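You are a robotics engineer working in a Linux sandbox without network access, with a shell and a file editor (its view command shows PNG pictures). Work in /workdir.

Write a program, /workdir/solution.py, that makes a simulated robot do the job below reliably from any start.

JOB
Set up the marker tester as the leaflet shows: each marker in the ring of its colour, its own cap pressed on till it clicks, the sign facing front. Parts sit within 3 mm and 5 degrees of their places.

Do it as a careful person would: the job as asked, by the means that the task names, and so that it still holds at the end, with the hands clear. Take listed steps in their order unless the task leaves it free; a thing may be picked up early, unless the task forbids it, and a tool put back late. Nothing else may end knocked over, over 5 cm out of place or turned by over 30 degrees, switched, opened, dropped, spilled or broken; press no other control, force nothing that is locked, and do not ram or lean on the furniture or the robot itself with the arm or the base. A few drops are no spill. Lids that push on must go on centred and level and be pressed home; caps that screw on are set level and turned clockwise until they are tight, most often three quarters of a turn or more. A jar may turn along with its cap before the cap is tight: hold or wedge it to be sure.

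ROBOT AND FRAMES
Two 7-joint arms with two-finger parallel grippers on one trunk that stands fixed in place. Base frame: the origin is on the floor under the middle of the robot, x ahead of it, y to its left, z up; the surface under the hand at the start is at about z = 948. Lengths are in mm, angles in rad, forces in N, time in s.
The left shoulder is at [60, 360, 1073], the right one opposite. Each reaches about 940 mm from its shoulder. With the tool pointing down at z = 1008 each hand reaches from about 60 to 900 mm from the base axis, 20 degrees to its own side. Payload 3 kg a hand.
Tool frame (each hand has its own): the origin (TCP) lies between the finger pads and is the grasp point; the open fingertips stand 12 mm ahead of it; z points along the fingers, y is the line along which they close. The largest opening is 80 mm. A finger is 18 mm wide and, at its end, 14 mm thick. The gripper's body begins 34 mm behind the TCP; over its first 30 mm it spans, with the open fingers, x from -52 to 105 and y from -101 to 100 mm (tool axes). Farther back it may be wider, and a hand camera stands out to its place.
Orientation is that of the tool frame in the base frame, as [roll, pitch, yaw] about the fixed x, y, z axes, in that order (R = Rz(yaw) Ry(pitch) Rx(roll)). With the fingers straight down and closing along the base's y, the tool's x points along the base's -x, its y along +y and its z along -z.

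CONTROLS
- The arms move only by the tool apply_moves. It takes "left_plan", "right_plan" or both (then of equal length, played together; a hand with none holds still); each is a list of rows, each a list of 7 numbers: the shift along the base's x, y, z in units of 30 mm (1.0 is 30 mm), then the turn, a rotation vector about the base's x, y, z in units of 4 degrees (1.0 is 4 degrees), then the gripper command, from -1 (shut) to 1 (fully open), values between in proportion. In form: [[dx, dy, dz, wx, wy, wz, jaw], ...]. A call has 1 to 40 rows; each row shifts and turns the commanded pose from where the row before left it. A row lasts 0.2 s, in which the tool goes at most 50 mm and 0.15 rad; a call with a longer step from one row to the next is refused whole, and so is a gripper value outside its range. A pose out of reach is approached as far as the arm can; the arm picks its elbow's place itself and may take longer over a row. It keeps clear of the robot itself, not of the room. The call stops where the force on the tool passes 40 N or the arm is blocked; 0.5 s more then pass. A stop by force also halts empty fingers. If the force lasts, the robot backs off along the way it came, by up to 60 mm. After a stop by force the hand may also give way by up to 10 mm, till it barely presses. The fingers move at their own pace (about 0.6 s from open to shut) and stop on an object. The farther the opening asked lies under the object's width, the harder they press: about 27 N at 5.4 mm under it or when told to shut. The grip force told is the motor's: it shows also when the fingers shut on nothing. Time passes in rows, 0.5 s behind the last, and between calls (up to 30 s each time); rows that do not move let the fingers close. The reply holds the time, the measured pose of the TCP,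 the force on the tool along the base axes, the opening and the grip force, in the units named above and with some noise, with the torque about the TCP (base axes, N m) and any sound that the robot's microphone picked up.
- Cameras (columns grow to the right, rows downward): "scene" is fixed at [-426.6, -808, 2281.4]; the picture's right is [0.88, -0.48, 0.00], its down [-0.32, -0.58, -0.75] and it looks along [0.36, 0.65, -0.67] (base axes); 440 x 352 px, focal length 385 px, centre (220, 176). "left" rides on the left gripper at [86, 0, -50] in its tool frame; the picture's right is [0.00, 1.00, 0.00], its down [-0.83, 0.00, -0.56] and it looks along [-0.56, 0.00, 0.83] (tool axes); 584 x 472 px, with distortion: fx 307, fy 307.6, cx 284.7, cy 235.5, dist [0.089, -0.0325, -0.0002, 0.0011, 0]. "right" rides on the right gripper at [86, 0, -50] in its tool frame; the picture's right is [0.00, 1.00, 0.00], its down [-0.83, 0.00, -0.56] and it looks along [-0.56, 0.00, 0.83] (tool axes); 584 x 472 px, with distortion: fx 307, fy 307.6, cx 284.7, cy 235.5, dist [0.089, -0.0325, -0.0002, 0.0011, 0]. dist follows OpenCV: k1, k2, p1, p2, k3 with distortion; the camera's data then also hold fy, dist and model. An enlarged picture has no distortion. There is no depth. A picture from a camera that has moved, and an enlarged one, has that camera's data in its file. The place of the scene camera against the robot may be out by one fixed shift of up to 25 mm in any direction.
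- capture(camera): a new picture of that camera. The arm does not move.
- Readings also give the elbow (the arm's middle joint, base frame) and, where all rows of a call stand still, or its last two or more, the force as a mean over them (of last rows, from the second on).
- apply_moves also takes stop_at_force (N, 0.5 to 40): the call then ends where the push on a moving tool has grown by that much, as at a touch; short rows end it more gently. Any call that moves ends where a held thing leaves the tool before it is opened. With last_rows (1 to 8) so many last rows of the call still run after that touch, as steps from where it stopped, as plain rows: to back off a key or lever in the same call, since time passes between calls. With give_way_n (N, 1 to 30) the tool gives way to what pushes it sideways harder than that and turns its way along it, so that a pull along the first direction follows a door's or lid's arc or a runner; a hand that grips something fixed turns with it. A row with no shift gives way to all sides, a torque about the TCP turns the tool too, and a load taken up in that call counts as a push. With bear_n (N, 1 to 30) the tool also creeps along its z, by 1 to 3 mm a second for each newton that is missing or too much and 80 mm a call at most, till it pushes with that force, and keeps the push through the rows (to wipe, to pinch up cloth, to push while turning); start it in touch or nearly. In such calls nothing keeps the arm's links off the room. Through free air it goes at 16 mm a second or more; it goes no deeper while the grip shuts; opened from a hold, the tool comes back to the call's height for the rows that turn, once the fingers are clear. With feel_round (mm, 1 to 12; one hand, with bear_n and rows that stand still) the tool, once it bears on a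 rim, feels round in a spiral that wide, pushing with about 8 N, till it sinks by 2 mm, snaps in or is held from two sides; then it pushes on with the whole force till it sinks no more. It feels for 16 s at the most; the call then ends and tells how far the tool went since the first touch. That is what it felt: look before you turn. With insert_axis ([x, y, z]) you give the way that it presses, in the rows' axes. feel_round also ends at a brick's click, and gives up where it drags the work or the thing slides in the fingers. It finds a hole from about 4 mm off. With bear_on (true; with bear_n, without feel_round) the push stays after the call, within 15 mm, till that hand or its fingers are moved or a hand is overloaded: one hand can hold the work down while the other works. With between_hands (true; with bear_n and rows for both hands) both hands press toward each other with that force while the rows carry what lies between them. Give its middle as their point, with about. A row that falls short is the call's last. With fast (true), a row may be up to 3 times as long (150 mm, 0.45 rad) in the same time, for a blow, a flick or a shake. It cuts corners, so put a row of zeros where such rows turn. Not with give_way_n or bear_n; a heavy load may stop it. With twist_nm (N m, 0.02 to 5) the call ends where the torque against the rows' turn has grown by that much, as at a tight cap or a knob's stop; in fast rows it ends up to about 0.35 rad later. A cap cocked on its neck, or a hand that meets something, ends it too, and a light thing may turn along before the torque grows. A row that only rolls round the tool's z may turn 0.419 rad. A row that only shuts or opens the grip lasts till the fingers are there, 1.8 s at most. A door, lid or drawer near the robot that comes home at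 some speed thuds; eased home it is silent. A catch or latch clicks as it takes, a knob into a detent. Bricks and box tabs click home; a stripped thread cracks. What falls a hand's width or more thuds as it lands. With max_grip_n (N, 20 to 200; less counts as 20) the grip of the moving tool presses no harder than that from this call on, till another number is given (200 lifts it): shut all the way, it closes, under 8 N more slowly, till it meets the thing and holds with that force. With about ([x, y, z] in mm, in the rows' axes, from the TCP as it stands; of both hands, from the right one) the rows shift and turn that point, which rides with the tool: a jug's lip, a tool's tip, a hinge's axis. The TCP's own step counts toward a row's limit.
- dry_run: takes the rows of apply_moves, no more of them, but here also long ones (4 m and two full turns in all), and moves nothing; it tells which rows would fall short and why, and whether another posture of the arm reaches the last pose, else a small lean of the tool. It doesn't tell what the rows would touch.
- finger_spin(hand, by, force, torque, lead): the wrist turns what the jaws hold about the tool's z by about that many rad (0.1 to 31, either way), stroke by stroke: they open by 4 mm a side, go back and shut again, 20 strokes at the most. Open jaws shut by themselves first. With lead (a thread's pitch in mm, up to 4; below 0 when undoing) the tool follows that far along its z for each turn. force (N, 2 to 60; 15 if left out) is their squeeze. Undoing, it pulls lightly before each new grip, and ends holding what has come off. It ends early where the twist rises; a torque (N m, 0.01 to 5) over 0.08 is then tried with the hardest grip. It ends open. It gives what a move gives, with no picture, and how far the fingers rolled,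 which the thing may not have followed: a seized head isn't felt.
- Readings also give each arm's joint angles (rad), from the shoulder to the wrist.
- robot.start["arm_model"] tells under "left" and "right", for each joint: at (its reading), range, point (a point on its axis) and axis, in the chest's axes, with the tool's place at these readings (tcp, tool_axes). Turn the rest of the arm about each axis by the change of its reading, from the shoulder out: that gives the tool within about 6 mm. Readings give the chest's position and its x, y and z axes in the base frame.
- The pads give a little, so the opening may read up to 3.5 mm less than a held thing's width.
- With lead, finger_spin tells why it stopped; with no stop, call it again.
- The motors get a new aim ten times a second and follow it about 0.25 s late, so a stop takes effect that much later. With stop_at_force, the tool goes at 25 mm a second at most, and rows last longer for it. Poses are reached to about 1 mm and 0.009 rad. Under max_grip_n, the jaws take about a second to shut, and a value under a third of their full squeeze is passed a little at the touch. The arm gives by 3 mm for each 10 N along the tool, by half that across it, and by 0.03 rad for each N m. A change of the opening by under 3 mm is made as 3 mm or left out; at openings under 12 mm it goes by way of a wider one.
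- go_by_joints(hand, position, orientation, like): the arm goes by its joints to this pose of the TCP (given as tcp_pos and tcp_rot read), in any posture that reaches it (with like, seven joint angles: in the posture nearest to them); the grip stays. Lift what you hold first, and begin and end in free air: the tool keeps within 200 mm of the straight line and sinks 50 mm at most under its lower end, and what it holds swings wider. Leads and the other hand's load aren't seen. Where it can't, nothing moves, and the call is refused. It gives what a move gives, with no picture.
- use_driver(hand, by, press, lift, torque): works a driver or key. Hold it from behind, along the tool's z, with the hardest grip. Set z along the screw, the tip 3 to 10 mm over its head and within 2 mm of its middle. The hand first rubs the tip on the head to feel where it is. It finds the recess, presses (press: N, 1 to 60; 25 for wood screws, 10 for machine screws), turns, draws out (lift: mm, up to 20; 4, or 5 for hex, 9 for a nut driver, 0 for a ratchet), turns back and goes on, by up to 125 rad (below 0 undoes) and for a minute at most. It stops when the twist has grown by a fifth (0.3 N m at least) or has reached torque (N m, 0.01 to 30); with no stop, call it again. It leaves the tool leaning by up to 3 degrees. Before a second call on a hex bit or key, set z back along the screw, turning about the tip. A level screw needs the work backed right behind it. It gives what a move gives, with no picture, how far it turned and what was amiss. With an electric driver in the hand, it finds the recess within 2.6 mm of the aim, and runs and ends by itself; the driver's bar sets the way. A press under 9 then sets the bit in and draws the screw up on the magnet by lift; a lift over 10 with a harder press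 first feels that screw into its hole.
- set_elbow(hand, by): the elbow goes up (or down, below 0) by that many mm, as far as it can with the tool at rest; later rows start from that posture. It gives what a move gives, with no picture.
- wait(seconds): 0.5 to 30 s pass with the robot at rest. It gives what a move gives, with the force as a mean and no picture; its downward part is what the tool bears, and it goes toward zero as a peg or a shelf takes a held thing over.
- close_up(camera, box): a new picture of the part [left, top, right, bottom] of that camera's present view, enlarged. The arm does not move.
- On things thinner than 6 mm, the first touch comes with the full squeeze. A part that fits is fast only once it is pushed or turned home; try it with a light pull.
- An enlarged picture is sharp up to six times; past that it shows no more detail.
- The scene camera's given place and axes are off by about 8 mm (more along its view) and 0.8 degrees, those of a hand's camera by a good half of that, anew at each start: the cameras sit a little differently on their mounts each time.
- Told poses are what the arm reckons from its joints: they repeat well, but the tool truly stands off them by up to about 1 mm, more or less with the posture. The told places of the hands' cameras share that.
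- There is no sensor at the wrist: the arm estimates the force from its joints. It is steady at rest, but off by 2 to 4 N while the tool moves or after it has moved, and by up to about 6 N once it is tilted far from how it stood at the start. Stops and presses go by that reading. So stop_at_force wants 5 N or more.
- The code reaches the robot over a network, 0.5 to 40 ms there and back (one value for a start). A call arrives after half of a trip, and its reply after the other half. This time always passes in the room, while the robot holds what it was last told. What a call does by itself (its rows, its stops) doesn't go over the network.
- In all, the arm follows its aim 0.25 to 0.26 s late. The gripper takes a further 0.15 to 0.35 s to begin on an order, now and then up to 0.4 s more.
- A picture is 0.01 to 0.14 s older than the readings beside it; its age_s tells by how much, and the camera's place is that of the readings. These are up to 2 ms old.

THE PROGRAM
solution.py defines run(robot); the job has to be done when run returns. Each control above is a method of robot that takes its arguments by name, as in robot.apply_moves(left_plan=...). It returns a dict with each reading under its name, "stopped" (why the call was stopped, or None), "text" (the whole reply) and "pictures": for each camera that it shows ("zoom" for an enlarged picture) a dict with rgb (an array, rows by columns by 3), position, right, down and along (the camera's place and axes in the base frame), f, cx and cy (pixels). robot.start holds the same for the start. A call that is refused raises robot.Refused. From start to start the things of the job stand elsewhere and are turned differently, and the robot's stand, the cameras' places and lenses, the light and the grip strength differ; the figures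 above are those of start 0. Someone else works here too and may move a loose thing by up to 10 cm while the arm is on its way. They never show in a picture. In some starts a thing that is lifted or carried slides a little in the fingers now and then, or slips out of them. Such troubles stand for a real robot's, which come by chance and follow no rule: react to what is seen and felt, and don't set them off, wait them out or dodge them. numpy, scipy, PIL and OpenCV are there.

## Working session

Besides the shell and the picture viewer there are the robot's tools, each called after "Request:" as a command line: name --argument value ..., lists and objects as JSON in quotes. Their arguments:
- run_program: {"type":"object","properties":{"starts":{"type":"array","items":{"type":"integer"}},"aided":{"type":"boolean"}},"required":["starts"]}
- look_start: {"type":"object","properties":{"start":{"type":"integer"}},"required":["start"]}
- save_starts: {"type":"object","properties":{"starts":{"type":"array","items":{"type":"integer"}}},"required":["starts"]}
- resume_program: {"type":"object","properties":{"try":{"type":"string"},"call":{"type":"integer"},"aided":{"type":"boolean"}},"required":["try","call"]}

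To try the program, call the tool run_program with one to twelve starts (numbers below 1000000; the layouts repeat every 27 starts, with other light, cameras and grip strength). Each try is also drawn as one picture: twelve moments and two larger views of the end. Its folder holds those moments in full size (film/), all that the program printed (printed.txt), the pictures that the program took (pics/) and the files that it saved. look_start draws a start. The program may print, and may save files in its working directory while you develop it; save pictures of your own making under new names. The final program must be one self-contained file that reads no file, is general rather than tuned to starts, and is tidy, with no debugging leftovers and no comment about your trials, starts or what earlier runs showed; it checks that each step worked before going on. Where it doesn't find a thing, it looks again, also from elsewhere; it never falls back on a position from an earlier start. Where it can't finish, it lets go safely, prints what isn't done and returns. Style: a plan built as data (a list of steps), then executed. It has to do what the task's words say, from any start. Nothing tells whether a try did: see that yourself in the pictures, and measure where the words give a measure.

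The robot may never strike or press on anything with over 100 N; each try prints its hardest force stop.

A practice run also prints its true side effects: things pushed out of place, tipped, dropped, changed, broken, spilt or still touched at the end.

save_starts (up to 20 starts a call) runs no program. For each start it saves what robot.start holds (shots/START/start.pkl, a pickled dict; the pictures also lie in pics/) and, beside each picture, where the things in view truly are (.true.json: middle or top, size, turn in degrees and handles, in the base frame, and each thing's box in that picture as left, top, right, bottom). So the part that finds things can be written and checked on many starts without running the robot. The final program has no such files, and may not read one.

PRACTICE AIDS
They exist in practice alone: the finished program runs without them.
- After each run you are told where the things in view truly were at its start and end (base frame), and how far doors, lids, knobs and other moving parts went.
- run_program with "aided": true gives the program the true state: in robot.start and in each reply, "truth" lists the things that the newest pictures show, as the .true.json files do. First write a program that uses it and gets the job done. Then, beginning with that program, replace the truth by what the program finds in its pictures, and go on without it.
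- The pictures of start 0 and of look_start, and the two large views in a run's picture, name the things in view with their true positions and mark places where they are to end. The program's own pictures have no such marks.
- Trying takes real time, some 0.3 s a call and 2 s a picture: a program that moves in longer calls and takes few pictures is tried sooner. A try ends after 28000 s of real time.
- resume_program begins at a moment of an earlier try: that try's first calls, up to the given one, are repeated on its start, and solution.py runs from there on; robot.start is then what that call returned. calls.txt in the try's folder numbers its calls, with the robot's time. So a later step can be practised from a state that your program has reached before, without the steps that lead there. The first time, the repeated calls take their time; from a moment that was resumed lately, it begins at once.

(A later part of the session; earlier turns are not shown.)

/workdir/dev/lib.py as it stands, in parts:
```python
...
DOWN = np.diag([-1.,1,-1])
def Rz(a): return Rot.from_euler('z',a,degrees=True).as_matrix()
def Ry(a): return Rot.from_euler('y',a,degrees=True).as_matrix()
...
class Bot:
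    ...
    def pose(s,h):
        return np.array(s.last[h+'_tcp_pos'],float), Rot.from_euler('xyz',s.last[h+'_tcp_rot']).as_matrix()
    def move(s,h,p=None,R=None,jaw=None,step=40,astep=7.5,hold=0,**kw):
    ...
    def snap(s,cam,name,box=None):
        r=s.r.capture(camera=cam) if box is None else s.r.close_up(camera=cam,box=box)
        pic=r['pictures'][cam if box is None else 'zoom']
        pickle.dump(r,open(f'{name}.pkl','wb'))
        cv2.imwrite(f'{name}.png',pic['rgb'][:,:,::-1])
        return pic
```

View /workdir/runs/004_start0/film.png

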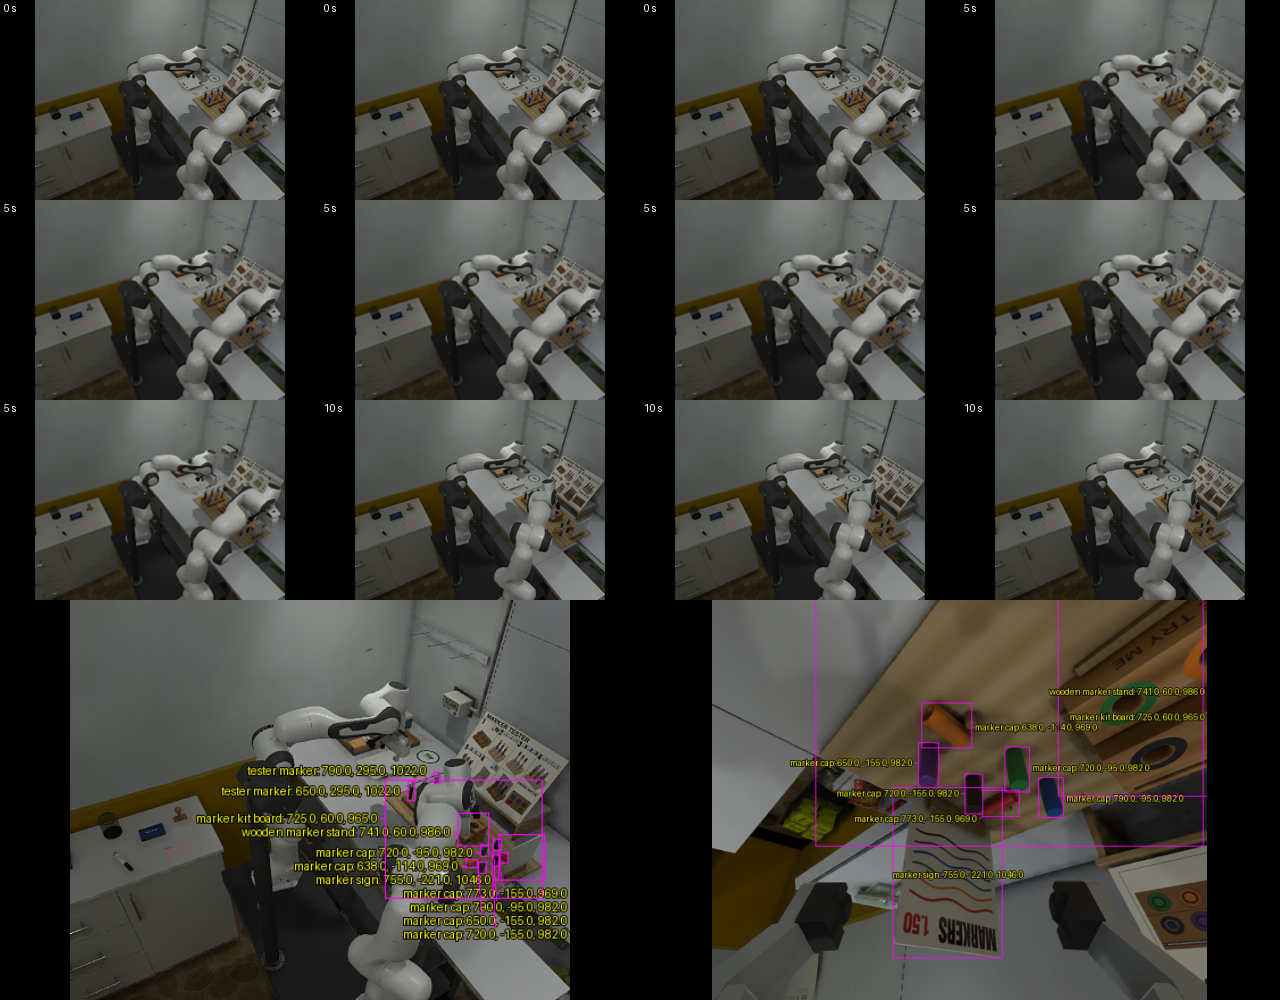

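```bash
cd /workdir/runs/004_start0; python3 -c "
import cv2
for n in ['leaflet','leaf_z1','leaf_z2','stand','stand_z','markers','markers_z','caps','caps_z','sign']:
    im=cv2.imread(n+'.png'); print(n,im.shape)
    im=cv2.rotate(im,cv2.ROTATE_180)
    if n in('leaflet','stand','markers','caps','sign'): im=cv2.resize(im,None,fx=2,fy=2,interpolation=cv2.INTER_CUBIC)
    cv2.imwrite('/workdir/pics/'+n+'.png',im)
"; cat pics/003_zoom.json
```

```text
leaflet (472, 584, 3)
leaf_z1 (475, 584, 3)
leaf_z2 (475, 584, 3)
stand (472, 584, 3)
stand_z (475, 584, 3)
markers (472, 584, 3)
markers_z (475, 584, 3)
caps (472, 584, 3)
caps_z (475, 584, 3)
sign (472, 584, 3)
{"position": [580.0, 150.5, 1232.3], "right": [0.0023, 1.0, 0.0021], "down": [0.2717, -0.0027, 0.9623], "along": [0.9623, -0.0017, -0.2717], "f": 439.7, "cx": 410.5, "cy": 244.7, "age_s": 0.027}
```

View /workdir/pics/leaflet.png

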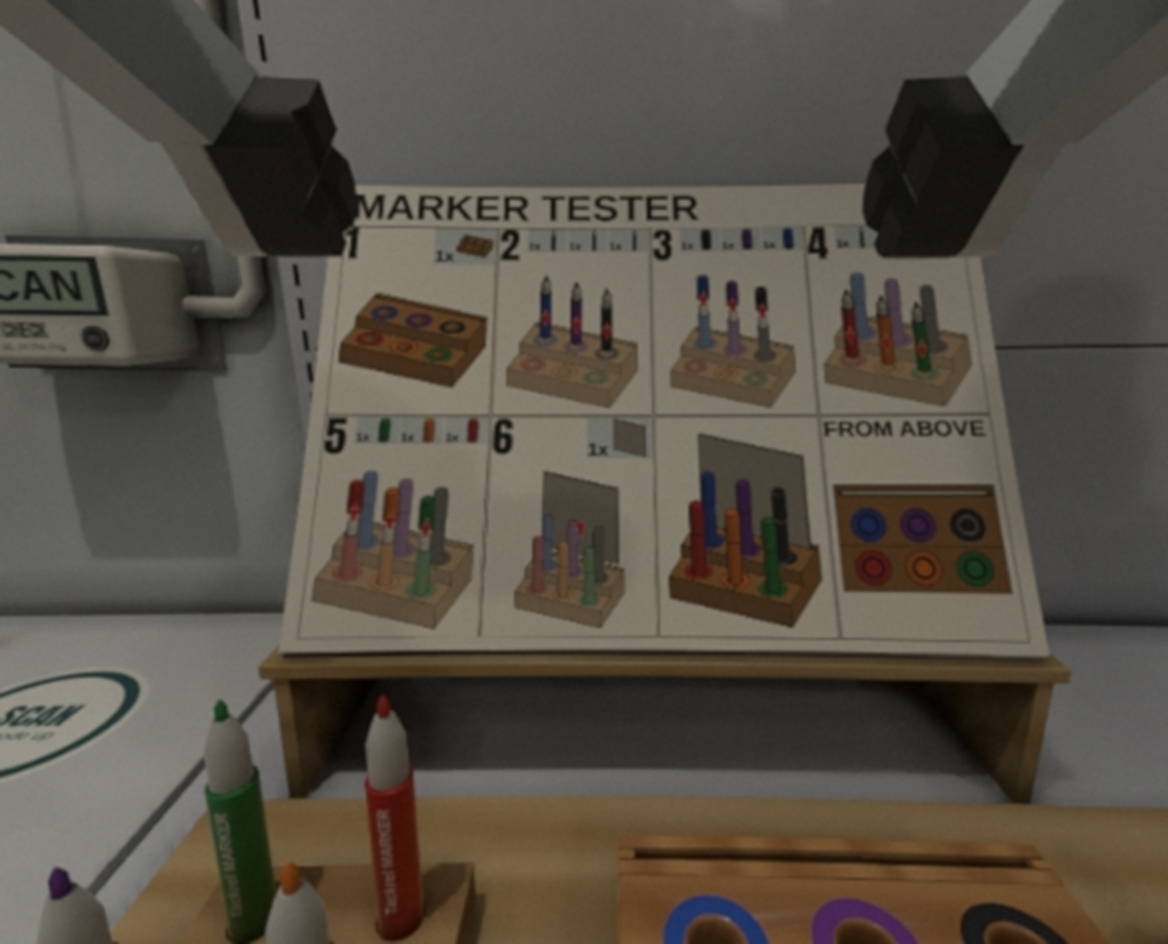

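View /workdir/pics/leaf_z1.png

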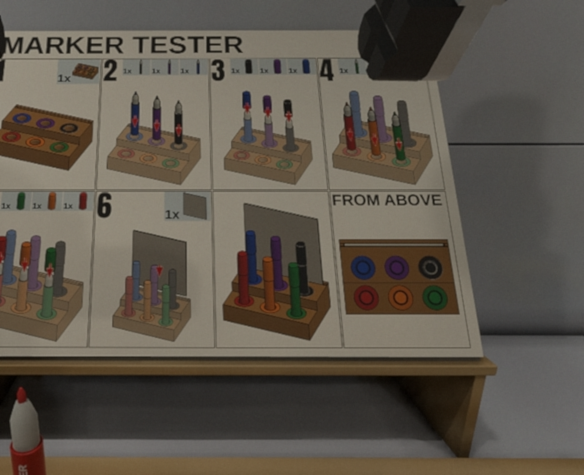

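View /workdir/pics/leaf_z2.png

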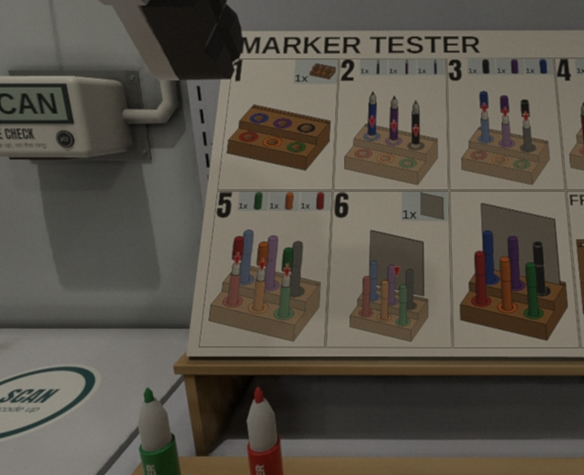

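View /workdir/pics/stand_z.png

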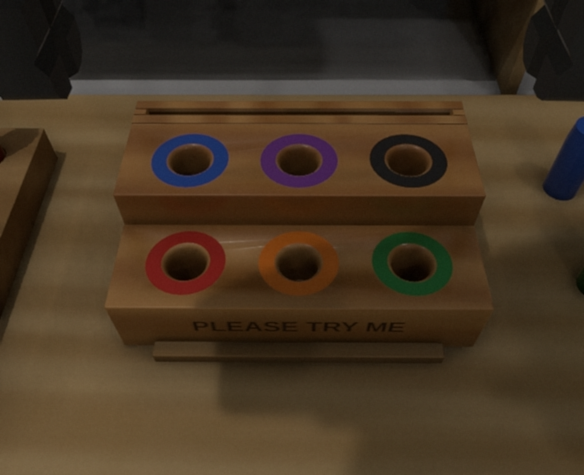

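View /workdir/pics/markers_z.png

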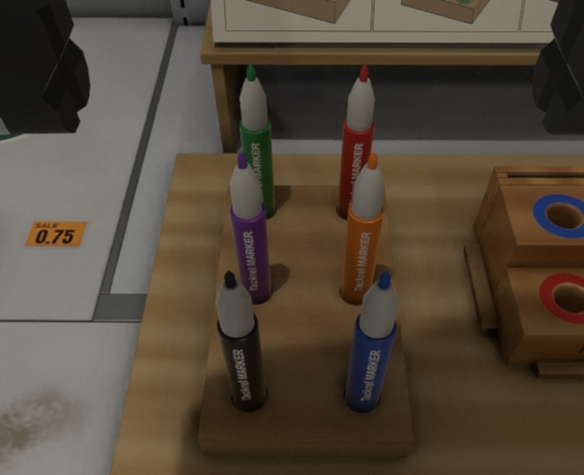

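View /workdir/pics/caps_z.png

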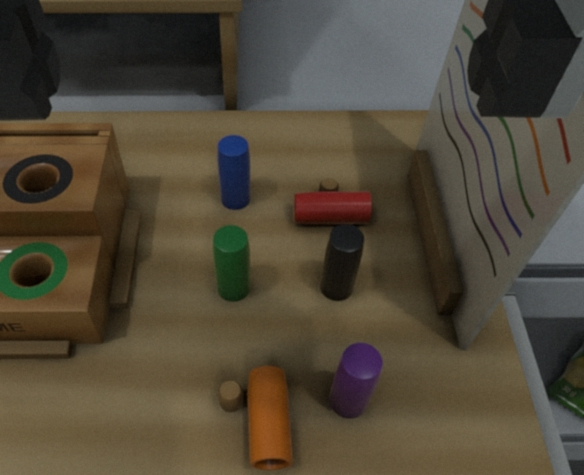

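View /workdir/pics/sign.png

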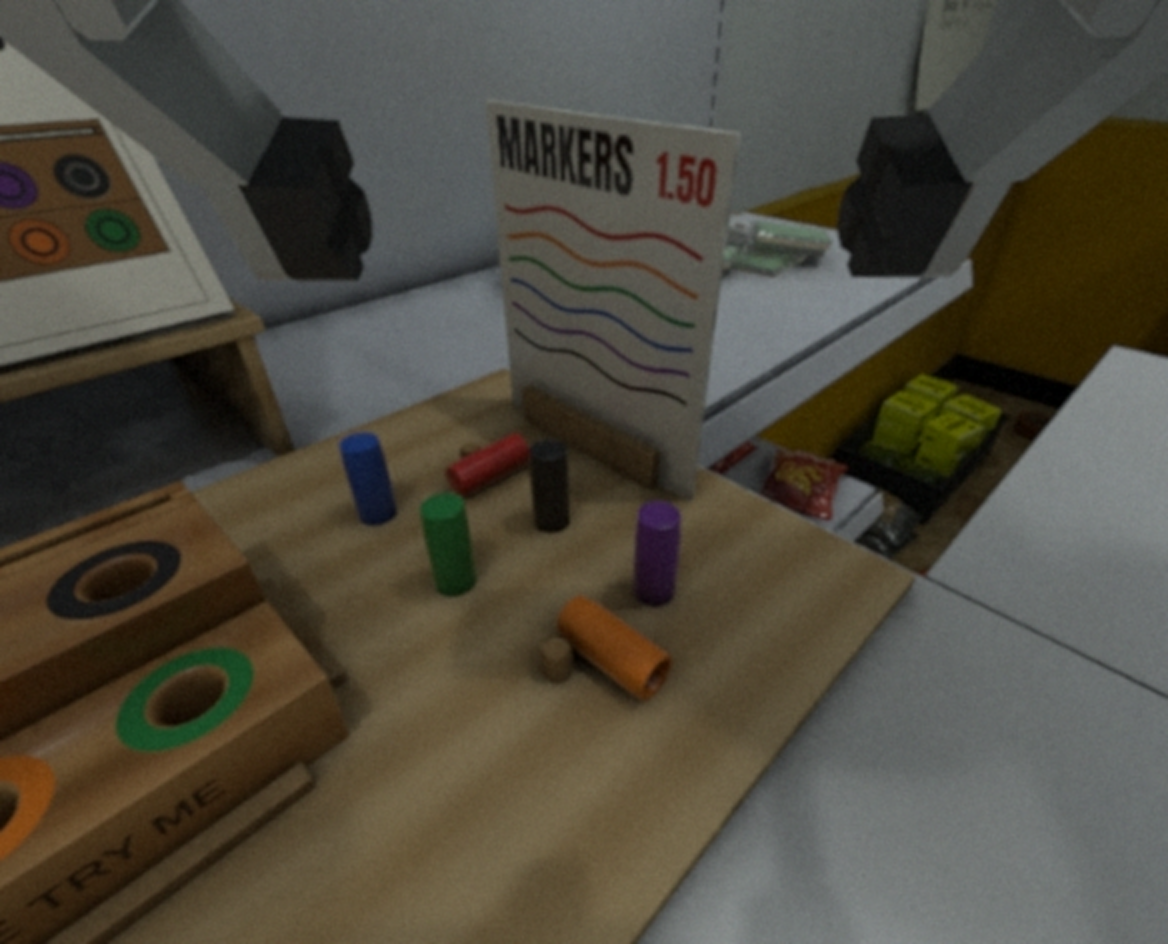

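```bash
cd /workdir; python3 -c "
import cv2,pickle,numpy as np
for c in ['left','right']:
  ims=[]
  for s in range(12):
    d=pickle.load(open(f'shots/{s}/start.pkl','rb'))
    im=d['pictures'][c]['rgb'][::-1,::-1,::-1][:380]
    ims.append(cv2.resize(im,None,fx=.8,fy=.8,interpolation=cv2.INTER_AREA))
    if c=='left':print(s,{k:d['pictures'][c][k] for k in('f','fy','cx','cy','dist')},d['pictures']['scene']['position'])
  cv2.imwrite(f'pics/m_{c}.png',np.vstack([np.hstack(ims[i:i+3]) for i in range(0,12,3)]))
"
```

```text
0 {'f': 307.0, 'fy': 307.6, 'cx': 284.7, 'cy': 235.5, 'dist': array([ 0.089 , -0.0325, -0.0002,  0.0011,  0.    ])} [-426.6 -808.  2281.4]
1 {'f': 307.0, 'fy': 307.6, 'cx': 284.7, 'cy': 235.5, 'dist': array([ 0.089 , -0.0325, -0.0002,  0.0011,  0.    ])} [ 288.8  832.3 2313.5]
2 {'f': 307.0, 'fy': 307.6, 'cx': 284.7, 'cy': 235.5, 'dist': array([ 0.089 , -0.0325, -0.0002,  0.0011,  0.    ])} [-275.2 -988.3 1503.6]
3 {'f': 307.0, 'fy': 307.6, 'cx': 284.7, 'cy': 235.5, 'dist': array([ 0.089 , -0.0325, -0.0002,  0.0011,  0.    ])} [  148.7 -1148.3  1908.2]
4 {'f': 307.0, 'fy': 307.6, 'cx': 284.7, 'cy': 235.5, 'dist': array([ 0.089 , -0.0325, -0.0002,  0.0011,  0.    ])} [ 342.2 -312.  2298.1]
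5 {'f': 307.0, 'fy': 307.6, 'cx': 284.7, 'cy': 235.5, 'dist': array([ 0.089 , -0.0325, -0.0002,  0.0011,  0.    ])} [ 349.5 -701.  1914.7]
6 {'f': 307.0, 'fy': 307.6, 'cx': 284.7, 'cy': 235.5, 'dist': array([ 0.089 , -0.0325, -0.0002,  0.0011,  0.    ])} [ -852.8 -1579.4  1432.4]
7 {'f': 307.0, 'fy': 307.6, 'cx': 284.7, 'cy': 235.5, 'dist': array([ 0.089 , -0.0325, -0.0002,  0.0011,  0.    ])} [  60.5 -606.7 2121. ]
8 {'f': 307.0, 'fy': 307.6, 'cx': 284.7, 'cy': 235.5, 'dist': array([ 0.089 , -0.0325, -0.0002,  0.0011,  0.    ])} [-355.5 -991.3 1372.8]
9 {'f': 307.0, 'fy': 307.6, 'cx': 284.7, 'cy': 235.5, 'dist': array([ 0.089 , -0.0325, -0.0002,  0.0011,  0.    ])} [-227.7 -987.3 1348.1]
10 {'f': 307.0, 'fy': 307.6, 'cx': 284.7, 'cy': 235.5, 'dist': array([ 0.089 , -0.0325, -0.0002,  0.0011,  0.    ])} [-406.3 -733.1 2314.8]
11 {'f': 307.0, 'fy': 307.6, 'cx': 284.7, 'cy': 235.5, 'dist': array([ 0.089 , -0.0325, -0.0002,  0.0011,  0.    ])} [ 291.3 -488.8 2088.6]
```

View /workdir/pics/m_left.png

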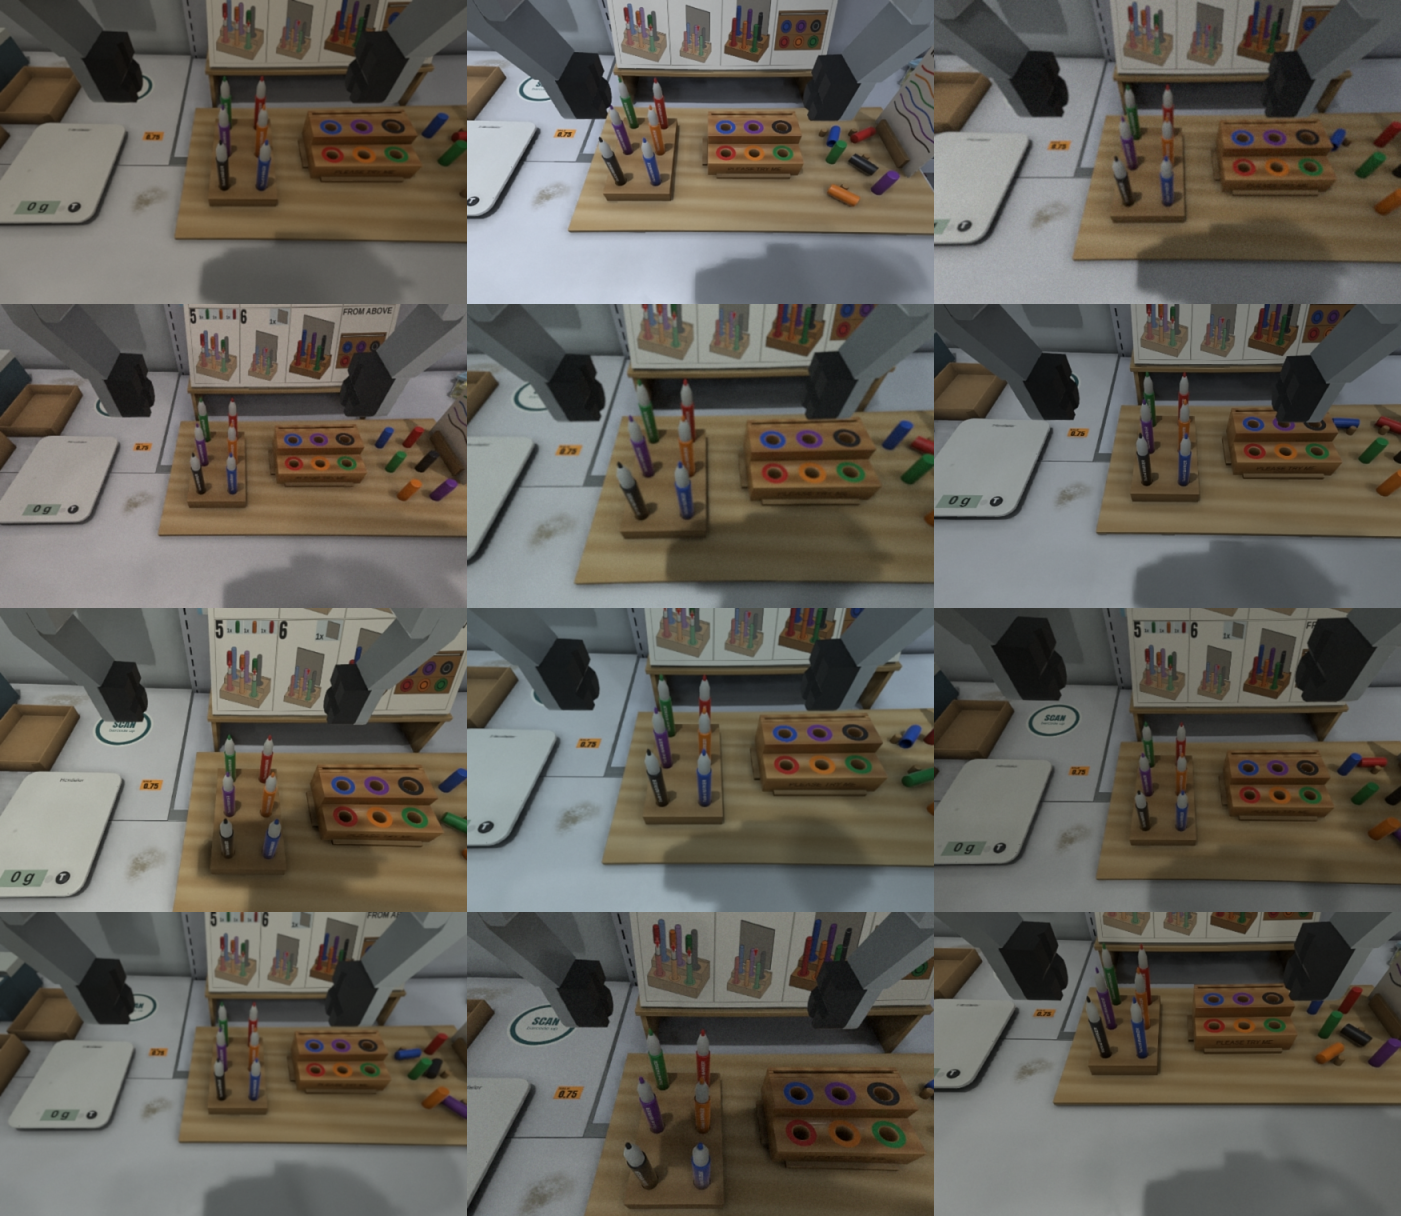

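View /workdir/pics/m_right.png

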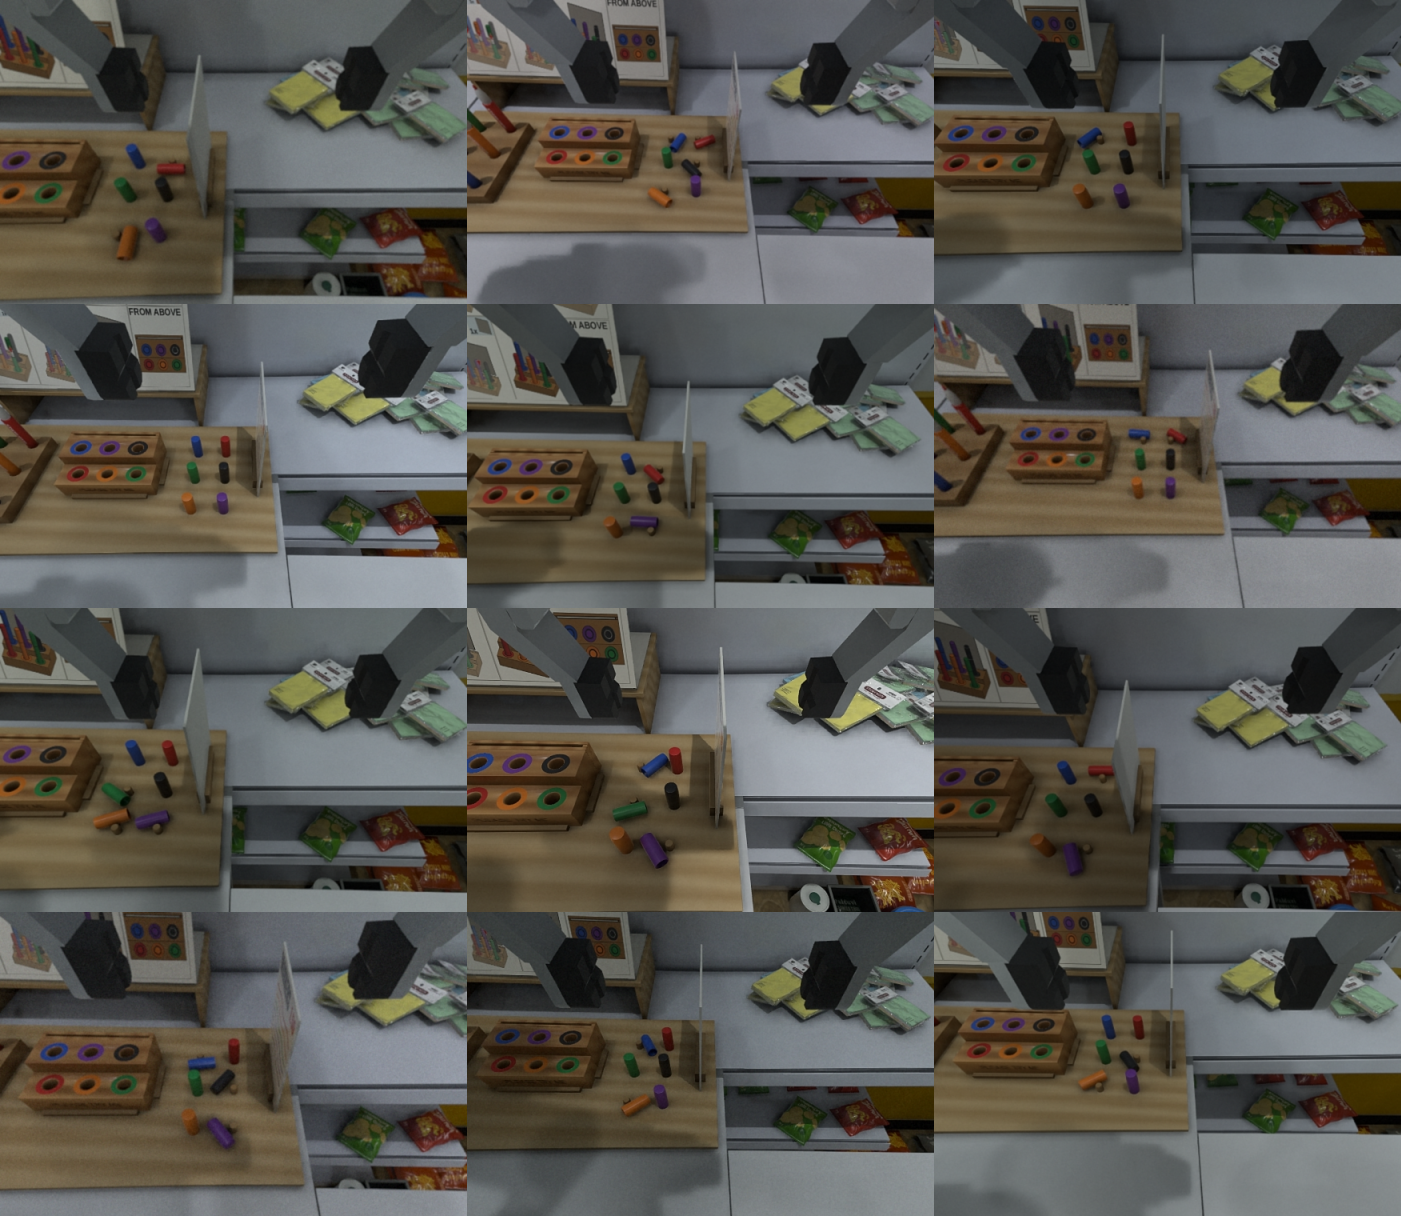

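```bash
cd /workdir; python3 -c "
import cv2,pickle,numpy as np
from scipy.spatial.transform import Rotation as Rot
np.set_printoptions(precision=3,suppress=True,linewidth=200)
for s in range(14):
    d=pickle.load(open(f'shots/{s}/start.pkl','rb'))
    o=[]
    for c in ['left','right']:
        R=Rot.from_euler('xyz',d[c+'_tcp_rot']).as_matrix();p=d['pictures'][c]
        o+=[R.T@(p['position']-d[c+'_tcp_pos']),R.T@p['along']]
    print(s,*o)
import glob
for f in sorted(glob.glob('runs/004_start0/*.pkl')):
    d=pickle.load(open(f,'rb'))
    for k,p in d['pictures'].items():
        c='right' if 'caps' in f or 'sign' in f else 'left'
        if c+'_tcp_rot' not in d: print(f,list(d.keys()),d['text']); continue
        R=Rot.from_euler('xyz',d[c+'_tcp_rot']).as_matrix()
        print(f,R.T@(p['position']-d[c+'_tcp_pos']),R.T@p['along'],p['f'],p['cx'],p['cy'])
print(d['text'])
"
```

```text
0 [ 87.9     0.632 -50.4  ] [-0.563 -0.001  0.827] [ 85.4    -0.081 -50.7  ] [-0.563  0.     0.827]
1 [ 87.9     0.518 -50.3  ] [-0.562 -0.     0.827] [ 85.1     0.295 -50.8  ] [-0.562 -0.001  0.827]
2 [ 87.699   0.31  -50.376] [-0.561  0.001  0.828] [ 85.1     0.105 -51.   ] [-0.561  0.001  0.828]
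3 [ 88.      0.966 -50.499] [-0.562 -0.002  0.827] [ 85.     -0.055 -50.7  ] [-0.563 -0.     0.827]
4 [ 87.9     0.478 -50.6  ] [-0.562 -0.     0.827] [ 85.     0.18 -51.1 ] [-0.562 -0.001  0.827]
5 [ 87.9     0.666 -50.2  ] [-0.562 -0.     0.827] [ 85.2     0.465 -51.   ] [-0.562 -0.001  0.827]
6 [ 87.701   0.768 -50.201] [-0.563  0.001  0.826] [ 85.2    -0.071 -50.7  ] [-0.562  0.002  0.827]
7 [ 87.799   0.619 -50.3  ] [-0.562 -0.     0.827] [ 82.5     0.023 -46.6  ] [-0.561  0.001  0.828]
8 [ 87.7     0.56  -50.524] [-0.563  0.002  0.827] [ 85.1     0.135 -51.1  ] [-0.562  0.003  0.827]
9 [ 87.7     0.628 -50.399] [-0.562  0.     0.827] [ 85.1     0.171 -50.8  ] [-0.562 -0.002  0.827]
10 [ 87.7     0.673 -50.4  ] [-0.563 -0.001  0.827] [ 85.201   0.285 -50.9  ] [-0.563 -0.001  0.826]
11 [ 87.7     0.627 -50.4  ] [-0.563  0.001  0.827] [ 85.2    0.08 -50.8 ] [-0.563  0.     0.826]
12 [ 87.798   0.56  -50.477] [-0.562 -0.     0.827] [ 85.5     0.135 -50.8  ] [-0.563 -0.     0.827]
13 [ 87.801   0.466 -50.324] [-0.562 -0.001  0.827] [ 85.3    0.28 -51.2 ] [-0.562  0.     0.827]
runs/004_start0/caps.pkl ['stopped', 'text', 'taken', 'truth', 'pictures'] taken
runs/004_start0/caps_z.pkl ['stopped', 'text', '1.79 times; it has an f, cx and cy of its own', 'truth', 'pictures'] 1.79 times; it has an f, cx and cy of its own
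runs/004_start0/leaf_z1.pkl ['stopped', 'text', '1.43 times; it has an f, cx and cy of its own', 'truth', 'pictures'] 1.43 times; it has an f, cx and cy of its own
runs/004_start0/leaf_z2.pkl ['stopped', 'text', '1.43 times; it has an f, cx and cy of its own', 'truth', 'pictures'] 1.43 times; it has an f, cx and cy of its own
runs/004_start0/leaflet.pkl ['stopped', 'text', 'taken', 'truth', 'pictures'] taken
runs/004_start0/markers.pkl ['stopped', 'text', 'taken', 'truth', 'pictures'] taken
runs/004_start0/markers_z.pkl ['stopped', 'text', '1.80 times; it has an f, cx and cy of its own', 'truth', 'pictures'] 1.80 times; it has an f, cx and cy of its own
runs/004_start0/sign.pkl ['stopped', 'text', 'taken', 'truth', 'pictures'] taken
runs/004_start0/stand.pkl ['stopped', 'text', 'taken', 'truth', 'pictures'] taken
runs/004_start0/stand_z.pkl ['stopped', 'text', '1.79 times; it has an f, cx and cy of its own', 'truth', 'pictures'] 1.79 times; it has an f, cx and cy of its own
1.79 times; it has an f, cx and cy of its own
```

```bash
cd /workdir; cat >> dev/lib.py <<'EOF'
def tool(az,tilt,up=False):
    R=Rz(az)@Ry(-tilt)@DOWN
    return R@Rz(180) if up else R
CAM=np.array([86.,0,-50]); AX=np.array([-.5625,0,.8268])
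def look(target,dist,R):
    return np.array(target,float)-R@(AX*dist+CAM)
def snap2(b,h,name,target=None,half=None):
    pic=b.snap(h,name) if target is None else None
    if target is not None:
        p,R=b.pose(h)
        d=R.T@(np.array(target)-p)-CAM
        z=d@AX; u=284.7+307*d[1]/z; v=235.5+307*(d@np.array([-.8268,0,-.5625]))/z
        w=307*half/z
        box=[int(max(0,u-w)),int(max(0,v-w*.8)),int(min(583,u+w)),int(min(471,v+w*.8))]
        pic=b.snap(h,name,box)
    d=pickle.load(open(name+'.pkl','rb')); d['state']=b.last; d['hand']=h
    pickle.dump(d,open(name+'.pkl','wb'))
EOF
cat dev/lib.py > solution.py; cat >> solution.py <<'EOF'
def run(robot):
    b=Bot(robot)
    S=[741,60,1003]
    b.move('right',[450,-350,1280],DOWN)
    for i,(az,t,d) in enumerate([(0,0,260),(0,20,250),(-50,0,260),(-90,-10,260),(40,0,270),(-30,10,330),(0,-15,230)]):
        R=tool(az,t); r=b.move('left',look(S,d,R),R)
        print(i,look(S,d,R).round(),r['left_tcp_pos'],r['left_joint angles'])
        snap2(b,'left',f'cl{i}',S,110)
    R=tool(0,-15)
    b.move('left',look([775,60,1014],190,R),R)
    snap2(b,'left','slot1',[785,125,1014],35)
    snap2(b,'left','slot2',[775,60,1014],35)
    R=tool(-80,10)
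    b.move('left',look([780,130,1014],200,R),R)
    snap2(b,'left','slot3',[780,130,1014],45)
    b.move('left',[520,265,1250],DOWN)
    R=tool(0,40)
    b.move('left',look([650,265,1050],170,R),R)
    snap2(b,'left','mk1')
    snap2(b,'left','mk2',[650,235,1055],45)
    snap2(b,'left','mk3',[650,235,1000],45)
    # each hand seen by the other
    b.move('left',[520,265,1250],DOWN)
    R=tool(-90,56)
    b.move('left',look([500,-100,1250],300,R),R)
    b.move('right',[500,-100,1200],DOWN)
    snap2(b,'left','hand1')
    snap2(b,'left','hand1z',[500,-100,1230],110)
    b.move('right',[500,-100,1200],tool(-90,0),jaw=-.3,hold=4)
    snap2(b,'left','hand2')
    snap2(b,'left','hand2z',[500,-100,1230],120)
    snap2(b,'left','hand2f',[500,-100,1205],50)
    b.move('right',[500,-300,1250],DOWN,jaw=1)
    b.move('left',[500,300,1280],DOWN)
    for i,(az,t,d) in enumerate([(0,0,260),(30,20,250),(60,0,260),(100,0,260),(30,10,330),(45,-15,230)]):
        R=tool(az,t); r=b.move('right',look(S,d,R),R)
        print(i,look(S,d,R).round(),r['right_tcp_pos'],r['right_joint angles'])
        snap2(b,'right',f'cr{i}',S,110)
    R=tool(0,15)
    b.move('right',look([640,-105,969],200,R),R)
    snap2(b,'right','cap1',[640,-115,969],45)
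    print(robot.dry_run(right_plan=[[0,0,5,0,0,0,1],[0,5,0,0,0,0,1],[10,0,0,0,0,0,1]]))
EOF
```

```text
(no output)
```

Request:
run_program --starts '[0]' --aided true

```text
start 0: the program ran to its end; ended at 57 s after 51 calls; force stops 0; side effects: none; picture: runs/005_start0/film.png
truly, at the start (base frame, mm): tester marker middle [790.0, 235.0, 1022.0], turned -90.0 degrees; tester marker middle [720.0, 235.0, 1022.0], turned -90.0 degrees; tester marker middle [790.0, 295.0, 1022.0], turned -90.0 degrees; tester marker middle [650.0, 235.0, 1022.0], turned -90.0 degrees; tester marker middle [720.0, 295.0, 1022.0], turned -90.0 degrees; tester marker middle [650.0, 295.0, 1022.0], turned -90.0 degrees; marker sign middle [755.0, -221.0, 1046.0], turned 180.0 degrees; marker cap middle [773.0, -155.0, 969.0], turned 0.0 degrees; marker cap middle [638.0, -114.0, 969.0], turned -88.0 degrees; marker cap middle [720.0, -95.0, 982.0], turned -90.0 degrees; marker cap middle [790.0, -95.0, 982.0], turned -90.0 degrees; marker cap middle [650.0, -155.0, 982.0], turned -90.0 degrees; marker cap middle [720.0, -155.0, 982.0], turned -90.0 degrees; kitchen scale tare button middle [619.0, 530.0, 967.0], slid to -0.0 (shut 0.0, open 2.0); marker kit board middle [725.0, 60.0, 965.0], turned -90.0 degrees; wooden marker stand middle [741.0, 60.0, 986.0], turned -90.0 degrees
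truly, at the end (base frame, mm): tester marker middle [790.0, 235.0, 1022.0], turned -90.0 degrees; tester marker middle [720.0, 235.0, 1022.0], turned -90.0 degrees; tester marker middle [790.0, 295.0, 1022.0], turned -90.0 degrees; tester marker middle [650.0, 235.0, 1022.0], turned -90.0 degrees; tester marker middle [720.0, 295.0, 1022.0], turned -90.0 degrees; tester marker middle [650.0, 295.0, 1022.0], turned -90.0 degrees; marker sign middle [755.0, -221.0, 1046.0], turned 180.0 degrees; marker cap middle [773.0, -155.0, 969.0], turned 0.0 degrees; marker cap middle [638.0, -114.0, 969.0], turned -88.0 degrees; marker cap middle [720.0, -95.0, 982.0], turned -90.0 degrees; marker cap middle [790.0, -95.0, 982.0], turned -90.0 degrees; marker cap middle [650.0, -155.0, 982.0], turned -90.0 degrees; marker cap middle [720.0, -155.0, 982.0], turned -90.0 degrees; wooden marker stand middle [741.0, 60.0, 986.0], turned -90.0 degrees; marker kit board middle [725.0, 60.0, 965.0], turned -90.0 degrees
truly, parts that move: kitchen scale tare button slides from 0 (shut) to 2 (open) mm: -0 at the start, -0 to -0 on the way, -0 at the end
ext': 'right hand would fall short: row 3 (row 3: the arm is stretched; short by 171.0 mm and 0.0 rad; no clear posture reaches the last pose from here)', 'right hand would fall short': 'row 3 (row 3: the arm is stretched; short by 171.0 mm and 0.0 rad; no clear posture reaches the last pose from here)', 'truth': [{'name': 'tester marker', 'centre': [790.0, 235.0, 1022.0], 'size': [18.0, 18.0, 127.0], 'yaw': -90.0, 'tilt': 0, 'foot_top_z': [959.0, 1086.0]}, {'name': 'tester marker', 'centre': [720.0, 235.0, 1022.0], 'size': [18.0, 18.0, 127.0], 'yaw': -90.0, 'tilt': 0, 'foot_top_z': [959.0, 1086.0]}, {'name': 'tester marker', 'centre':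 [790.0, 295.0, 1022.0], 'size': [18.0, 18.0, 127.0], 'yaw': -90.0, 'tilt': 0, 'foot_top_z': [959.0, 1086.0]}, {'name': 'tester marker', 'centre': [650.0, 235.0, 1022.0], 'size': [18.0, 18.0, 127.0], 'yaw': -90.0, 'tilt': 0, 'foot_top_z': [959.0, 1086.0]}, {'name': 'tester marker', 'centre': [720.0, 295.0, 1022.0], 'size': [18.0, 18.0, 127.0], 'yaw': -90.0, 'tilt': 0, 'foot_top_z': [959.0, 1086.0]}, {'name': 'tester marker', 'centre': [650.0, 295.0, 1022.0], 'size': [18.0, 18.0, 127.0], 'yaw': -90.0, 'tilt': 0, 'foot_top_z': [959.0, 1086.0]}, {'name': 'marker sign', 'centre': [755.0, -221.0, 1046.0], 'size': [154.0, 3.0, 175.0], 'yaw': 180.0, 'tilt': 1, 'foot_top_z': [959.0, 1134.0]}, {'name': 'marker cap', 'centre': [773.0, -155.0, 969.0], 'size': [20.0, 20.0, 46.0], 'yaw': 0.0, 'tilt': 90, 'foot_top_z': [959.0, 979.0]}, {'name': 'marker cap', 'centre': [638.0, -114.0, 969.0], 'size': [20.0, 20.0, 46.0], 'yaw': -88.0, 'tilt': 90, 'foot_top_z': [959.0, 979.0]}, {'name': 'marker cap', 'centre': [720.0, -95.0, 982.0], 'size': [20.0, 20.0, 46.0], 'yaw': -90.0, 'tilt': 0, 'foot_top_z': [959.0, 1005.0]}, {'name': 'marker cap', 'centre': [790.0, -95.0, 982.0], 'size': [20.0, 20.0, 46.0], 'yaw': -90.0, 'tilt': 0, 'foot_top_z': [959.0, 1005.0]}, {'name': 'marker cap', 'centre': [650.0, -155.0, 982.0], 'size': [20.0, 20.0, 46.0], 'yaw': -90.0, 'tilt': 0, 'foot_top_z': [959.0, 1005.0]}, {'name': 'marker cap', 'centre': [720.0, -155.0, 982.0], 'size': [20.0, 20.0, 46.0], 'yaw': -90.0, 'tilt': 0, 'foot_top_z': [959.0, 1005.0]}, {'name': 'wooden marker stand', 'centre': [741.0, 60.0, 986.0], 'size': [170.0, 116.0, 55.0], 'yaw': -90.0, 'tilt': 0, 'foot_top_z': [959.0, 1014.0]}, {'name': 'marker kit board', 'centre': [725.0, 60.0, 965.0], 'size': [620.0, 310.0, 35.0], 'yaw': -90.0, 'tilt':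 0, 'foot_top_z': [948.0, 983.0]}], 'pictures': {}}
```

```bash
cd /workdir; cat > dev/mont.py <<'EOF'
import sys,cv2,numpy as np
# mont.py out cols scale rot files...
out,cols,sc,rot=sys.argv[1],int(sys.argv[2]),float(sys.argv[3]),int(sys.argv[4])
ims=[]
for f in sys.argv[5:]:
    im=cv2.imread(f)
    if rot: im=im[::-1,::-1]
    im=cv2.resize(im,(int(584*sc),int(474*sc)),interpolation=cv2.INTER_AREA if sc<1 else cv2.INTER_CUBIC)
    im=(255*(im/255.)**0.75).astype(np.uint8)
    cv2.putText(im,f.split('/')[-1][:-4],(4,14),0,.5,(0,255,255),1)
    ims.append(im)
while len(ims)%cols: ims.append(0*ims[0])
cv2.imwrite(out,np.vstack([np.hstack(ims[i:i+cols]) for i in range(0,len(ims),cols)]))
EOF
cd runs/005_start0; head -14 printed.txt | cut -c1-200; python3 ../../dev/mont.py ../../pics/a.png 3 .9 1 slot1.png slot2.png slot3.png mk2.png mk3.png cap1.png;  python3 ../../dev/mont.py ../../pics/b.png 3 .9 1 hand1.png hand1z.png hand2.png hand2z.png hand2f.png mk1.png
```

```text
0 [ 681.   60. 1168.] [681.0, 61.1, 1169.2] [0.281, 0.459, 0.236, 1.192, -0.103, 1.501, 0.501]
1 [ 636.   60. 1132.] [636.7, 58.7, 1129.5] [0.3, 0.126, 0.227, 1.852, -0.258, 0.881, 0.66]
2 [ 702.  106. 1168.] [701.1, 105.3, 1168.1] [0.18, 0.463, 0.278, 1.196, -0.12, 1.494, -0.44]
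3 [ 741.   91. 1176.] [733.1, 94.8, 1174.6] [0.365, 0.866, 0.161, 0.475, -0.251, 1.871, -1.031]
4 [ 691.   18. 1176.] [690.4, 18.7, 1174.7] [0.618, 0.625, -0.218, 0.909, 0.127, 1.625, 1.147]
5 [ 623.  128. 1205.] [622.2, 128.3, 1204.8] [0.527, 0.035, -0.147, 1.726, 0.04, 1.21, -0.159]
6 [ 735.   60. 1150.] [708.5, 75.6, 1163.5] [0.438, 0.867, -0.15, 0.483, 0.18, 1.939, 0.264]
0 [ 681.   60. 1168.] [675.6, 50.4, 1169.9] [0.517, 0.864, 0.222, 0.504, -0.175, 1.78, 0.627]
1 [ 650.    8. 1132.] [650.0, 6.5, 1130.6] [0.288, 0.248, 0.298, 1.71, -0.112, 0.853, 0.098]
2 [ 711.    8. 1168.] [708.3, 7.7, 1167.5] [0.44, 0.887, 0.243, 0.475, -0.185, 1.773, -0.471]
3 [7.510e+02 1.000e+00 1.168e+03] [708.8, 7.4, 1166.9] [0.44, 0.89, 0.243, 0.471, -0.185, 1.773, -0.494]
4 [ 623.   -8. 1205.] [621.9, -9.7, 1205.1] [0.265, 0.229, 0.342, 1.487, -0.096, 1.269, 0.091]
5 [ 737.   56. 1150.] [677.0, 22.6, 1178.3] [0.449, 0.813, 0.309, 0.578, -0.244, 1.806, -0.035]
{'stopped': None, 'text': 'right hand would fall short: row 3 (row 3: the arm is stretched; short by 171.0 mm and 0.0 rad; no clear posture reaches the last pose from here)', 'right hand would fall sh
```

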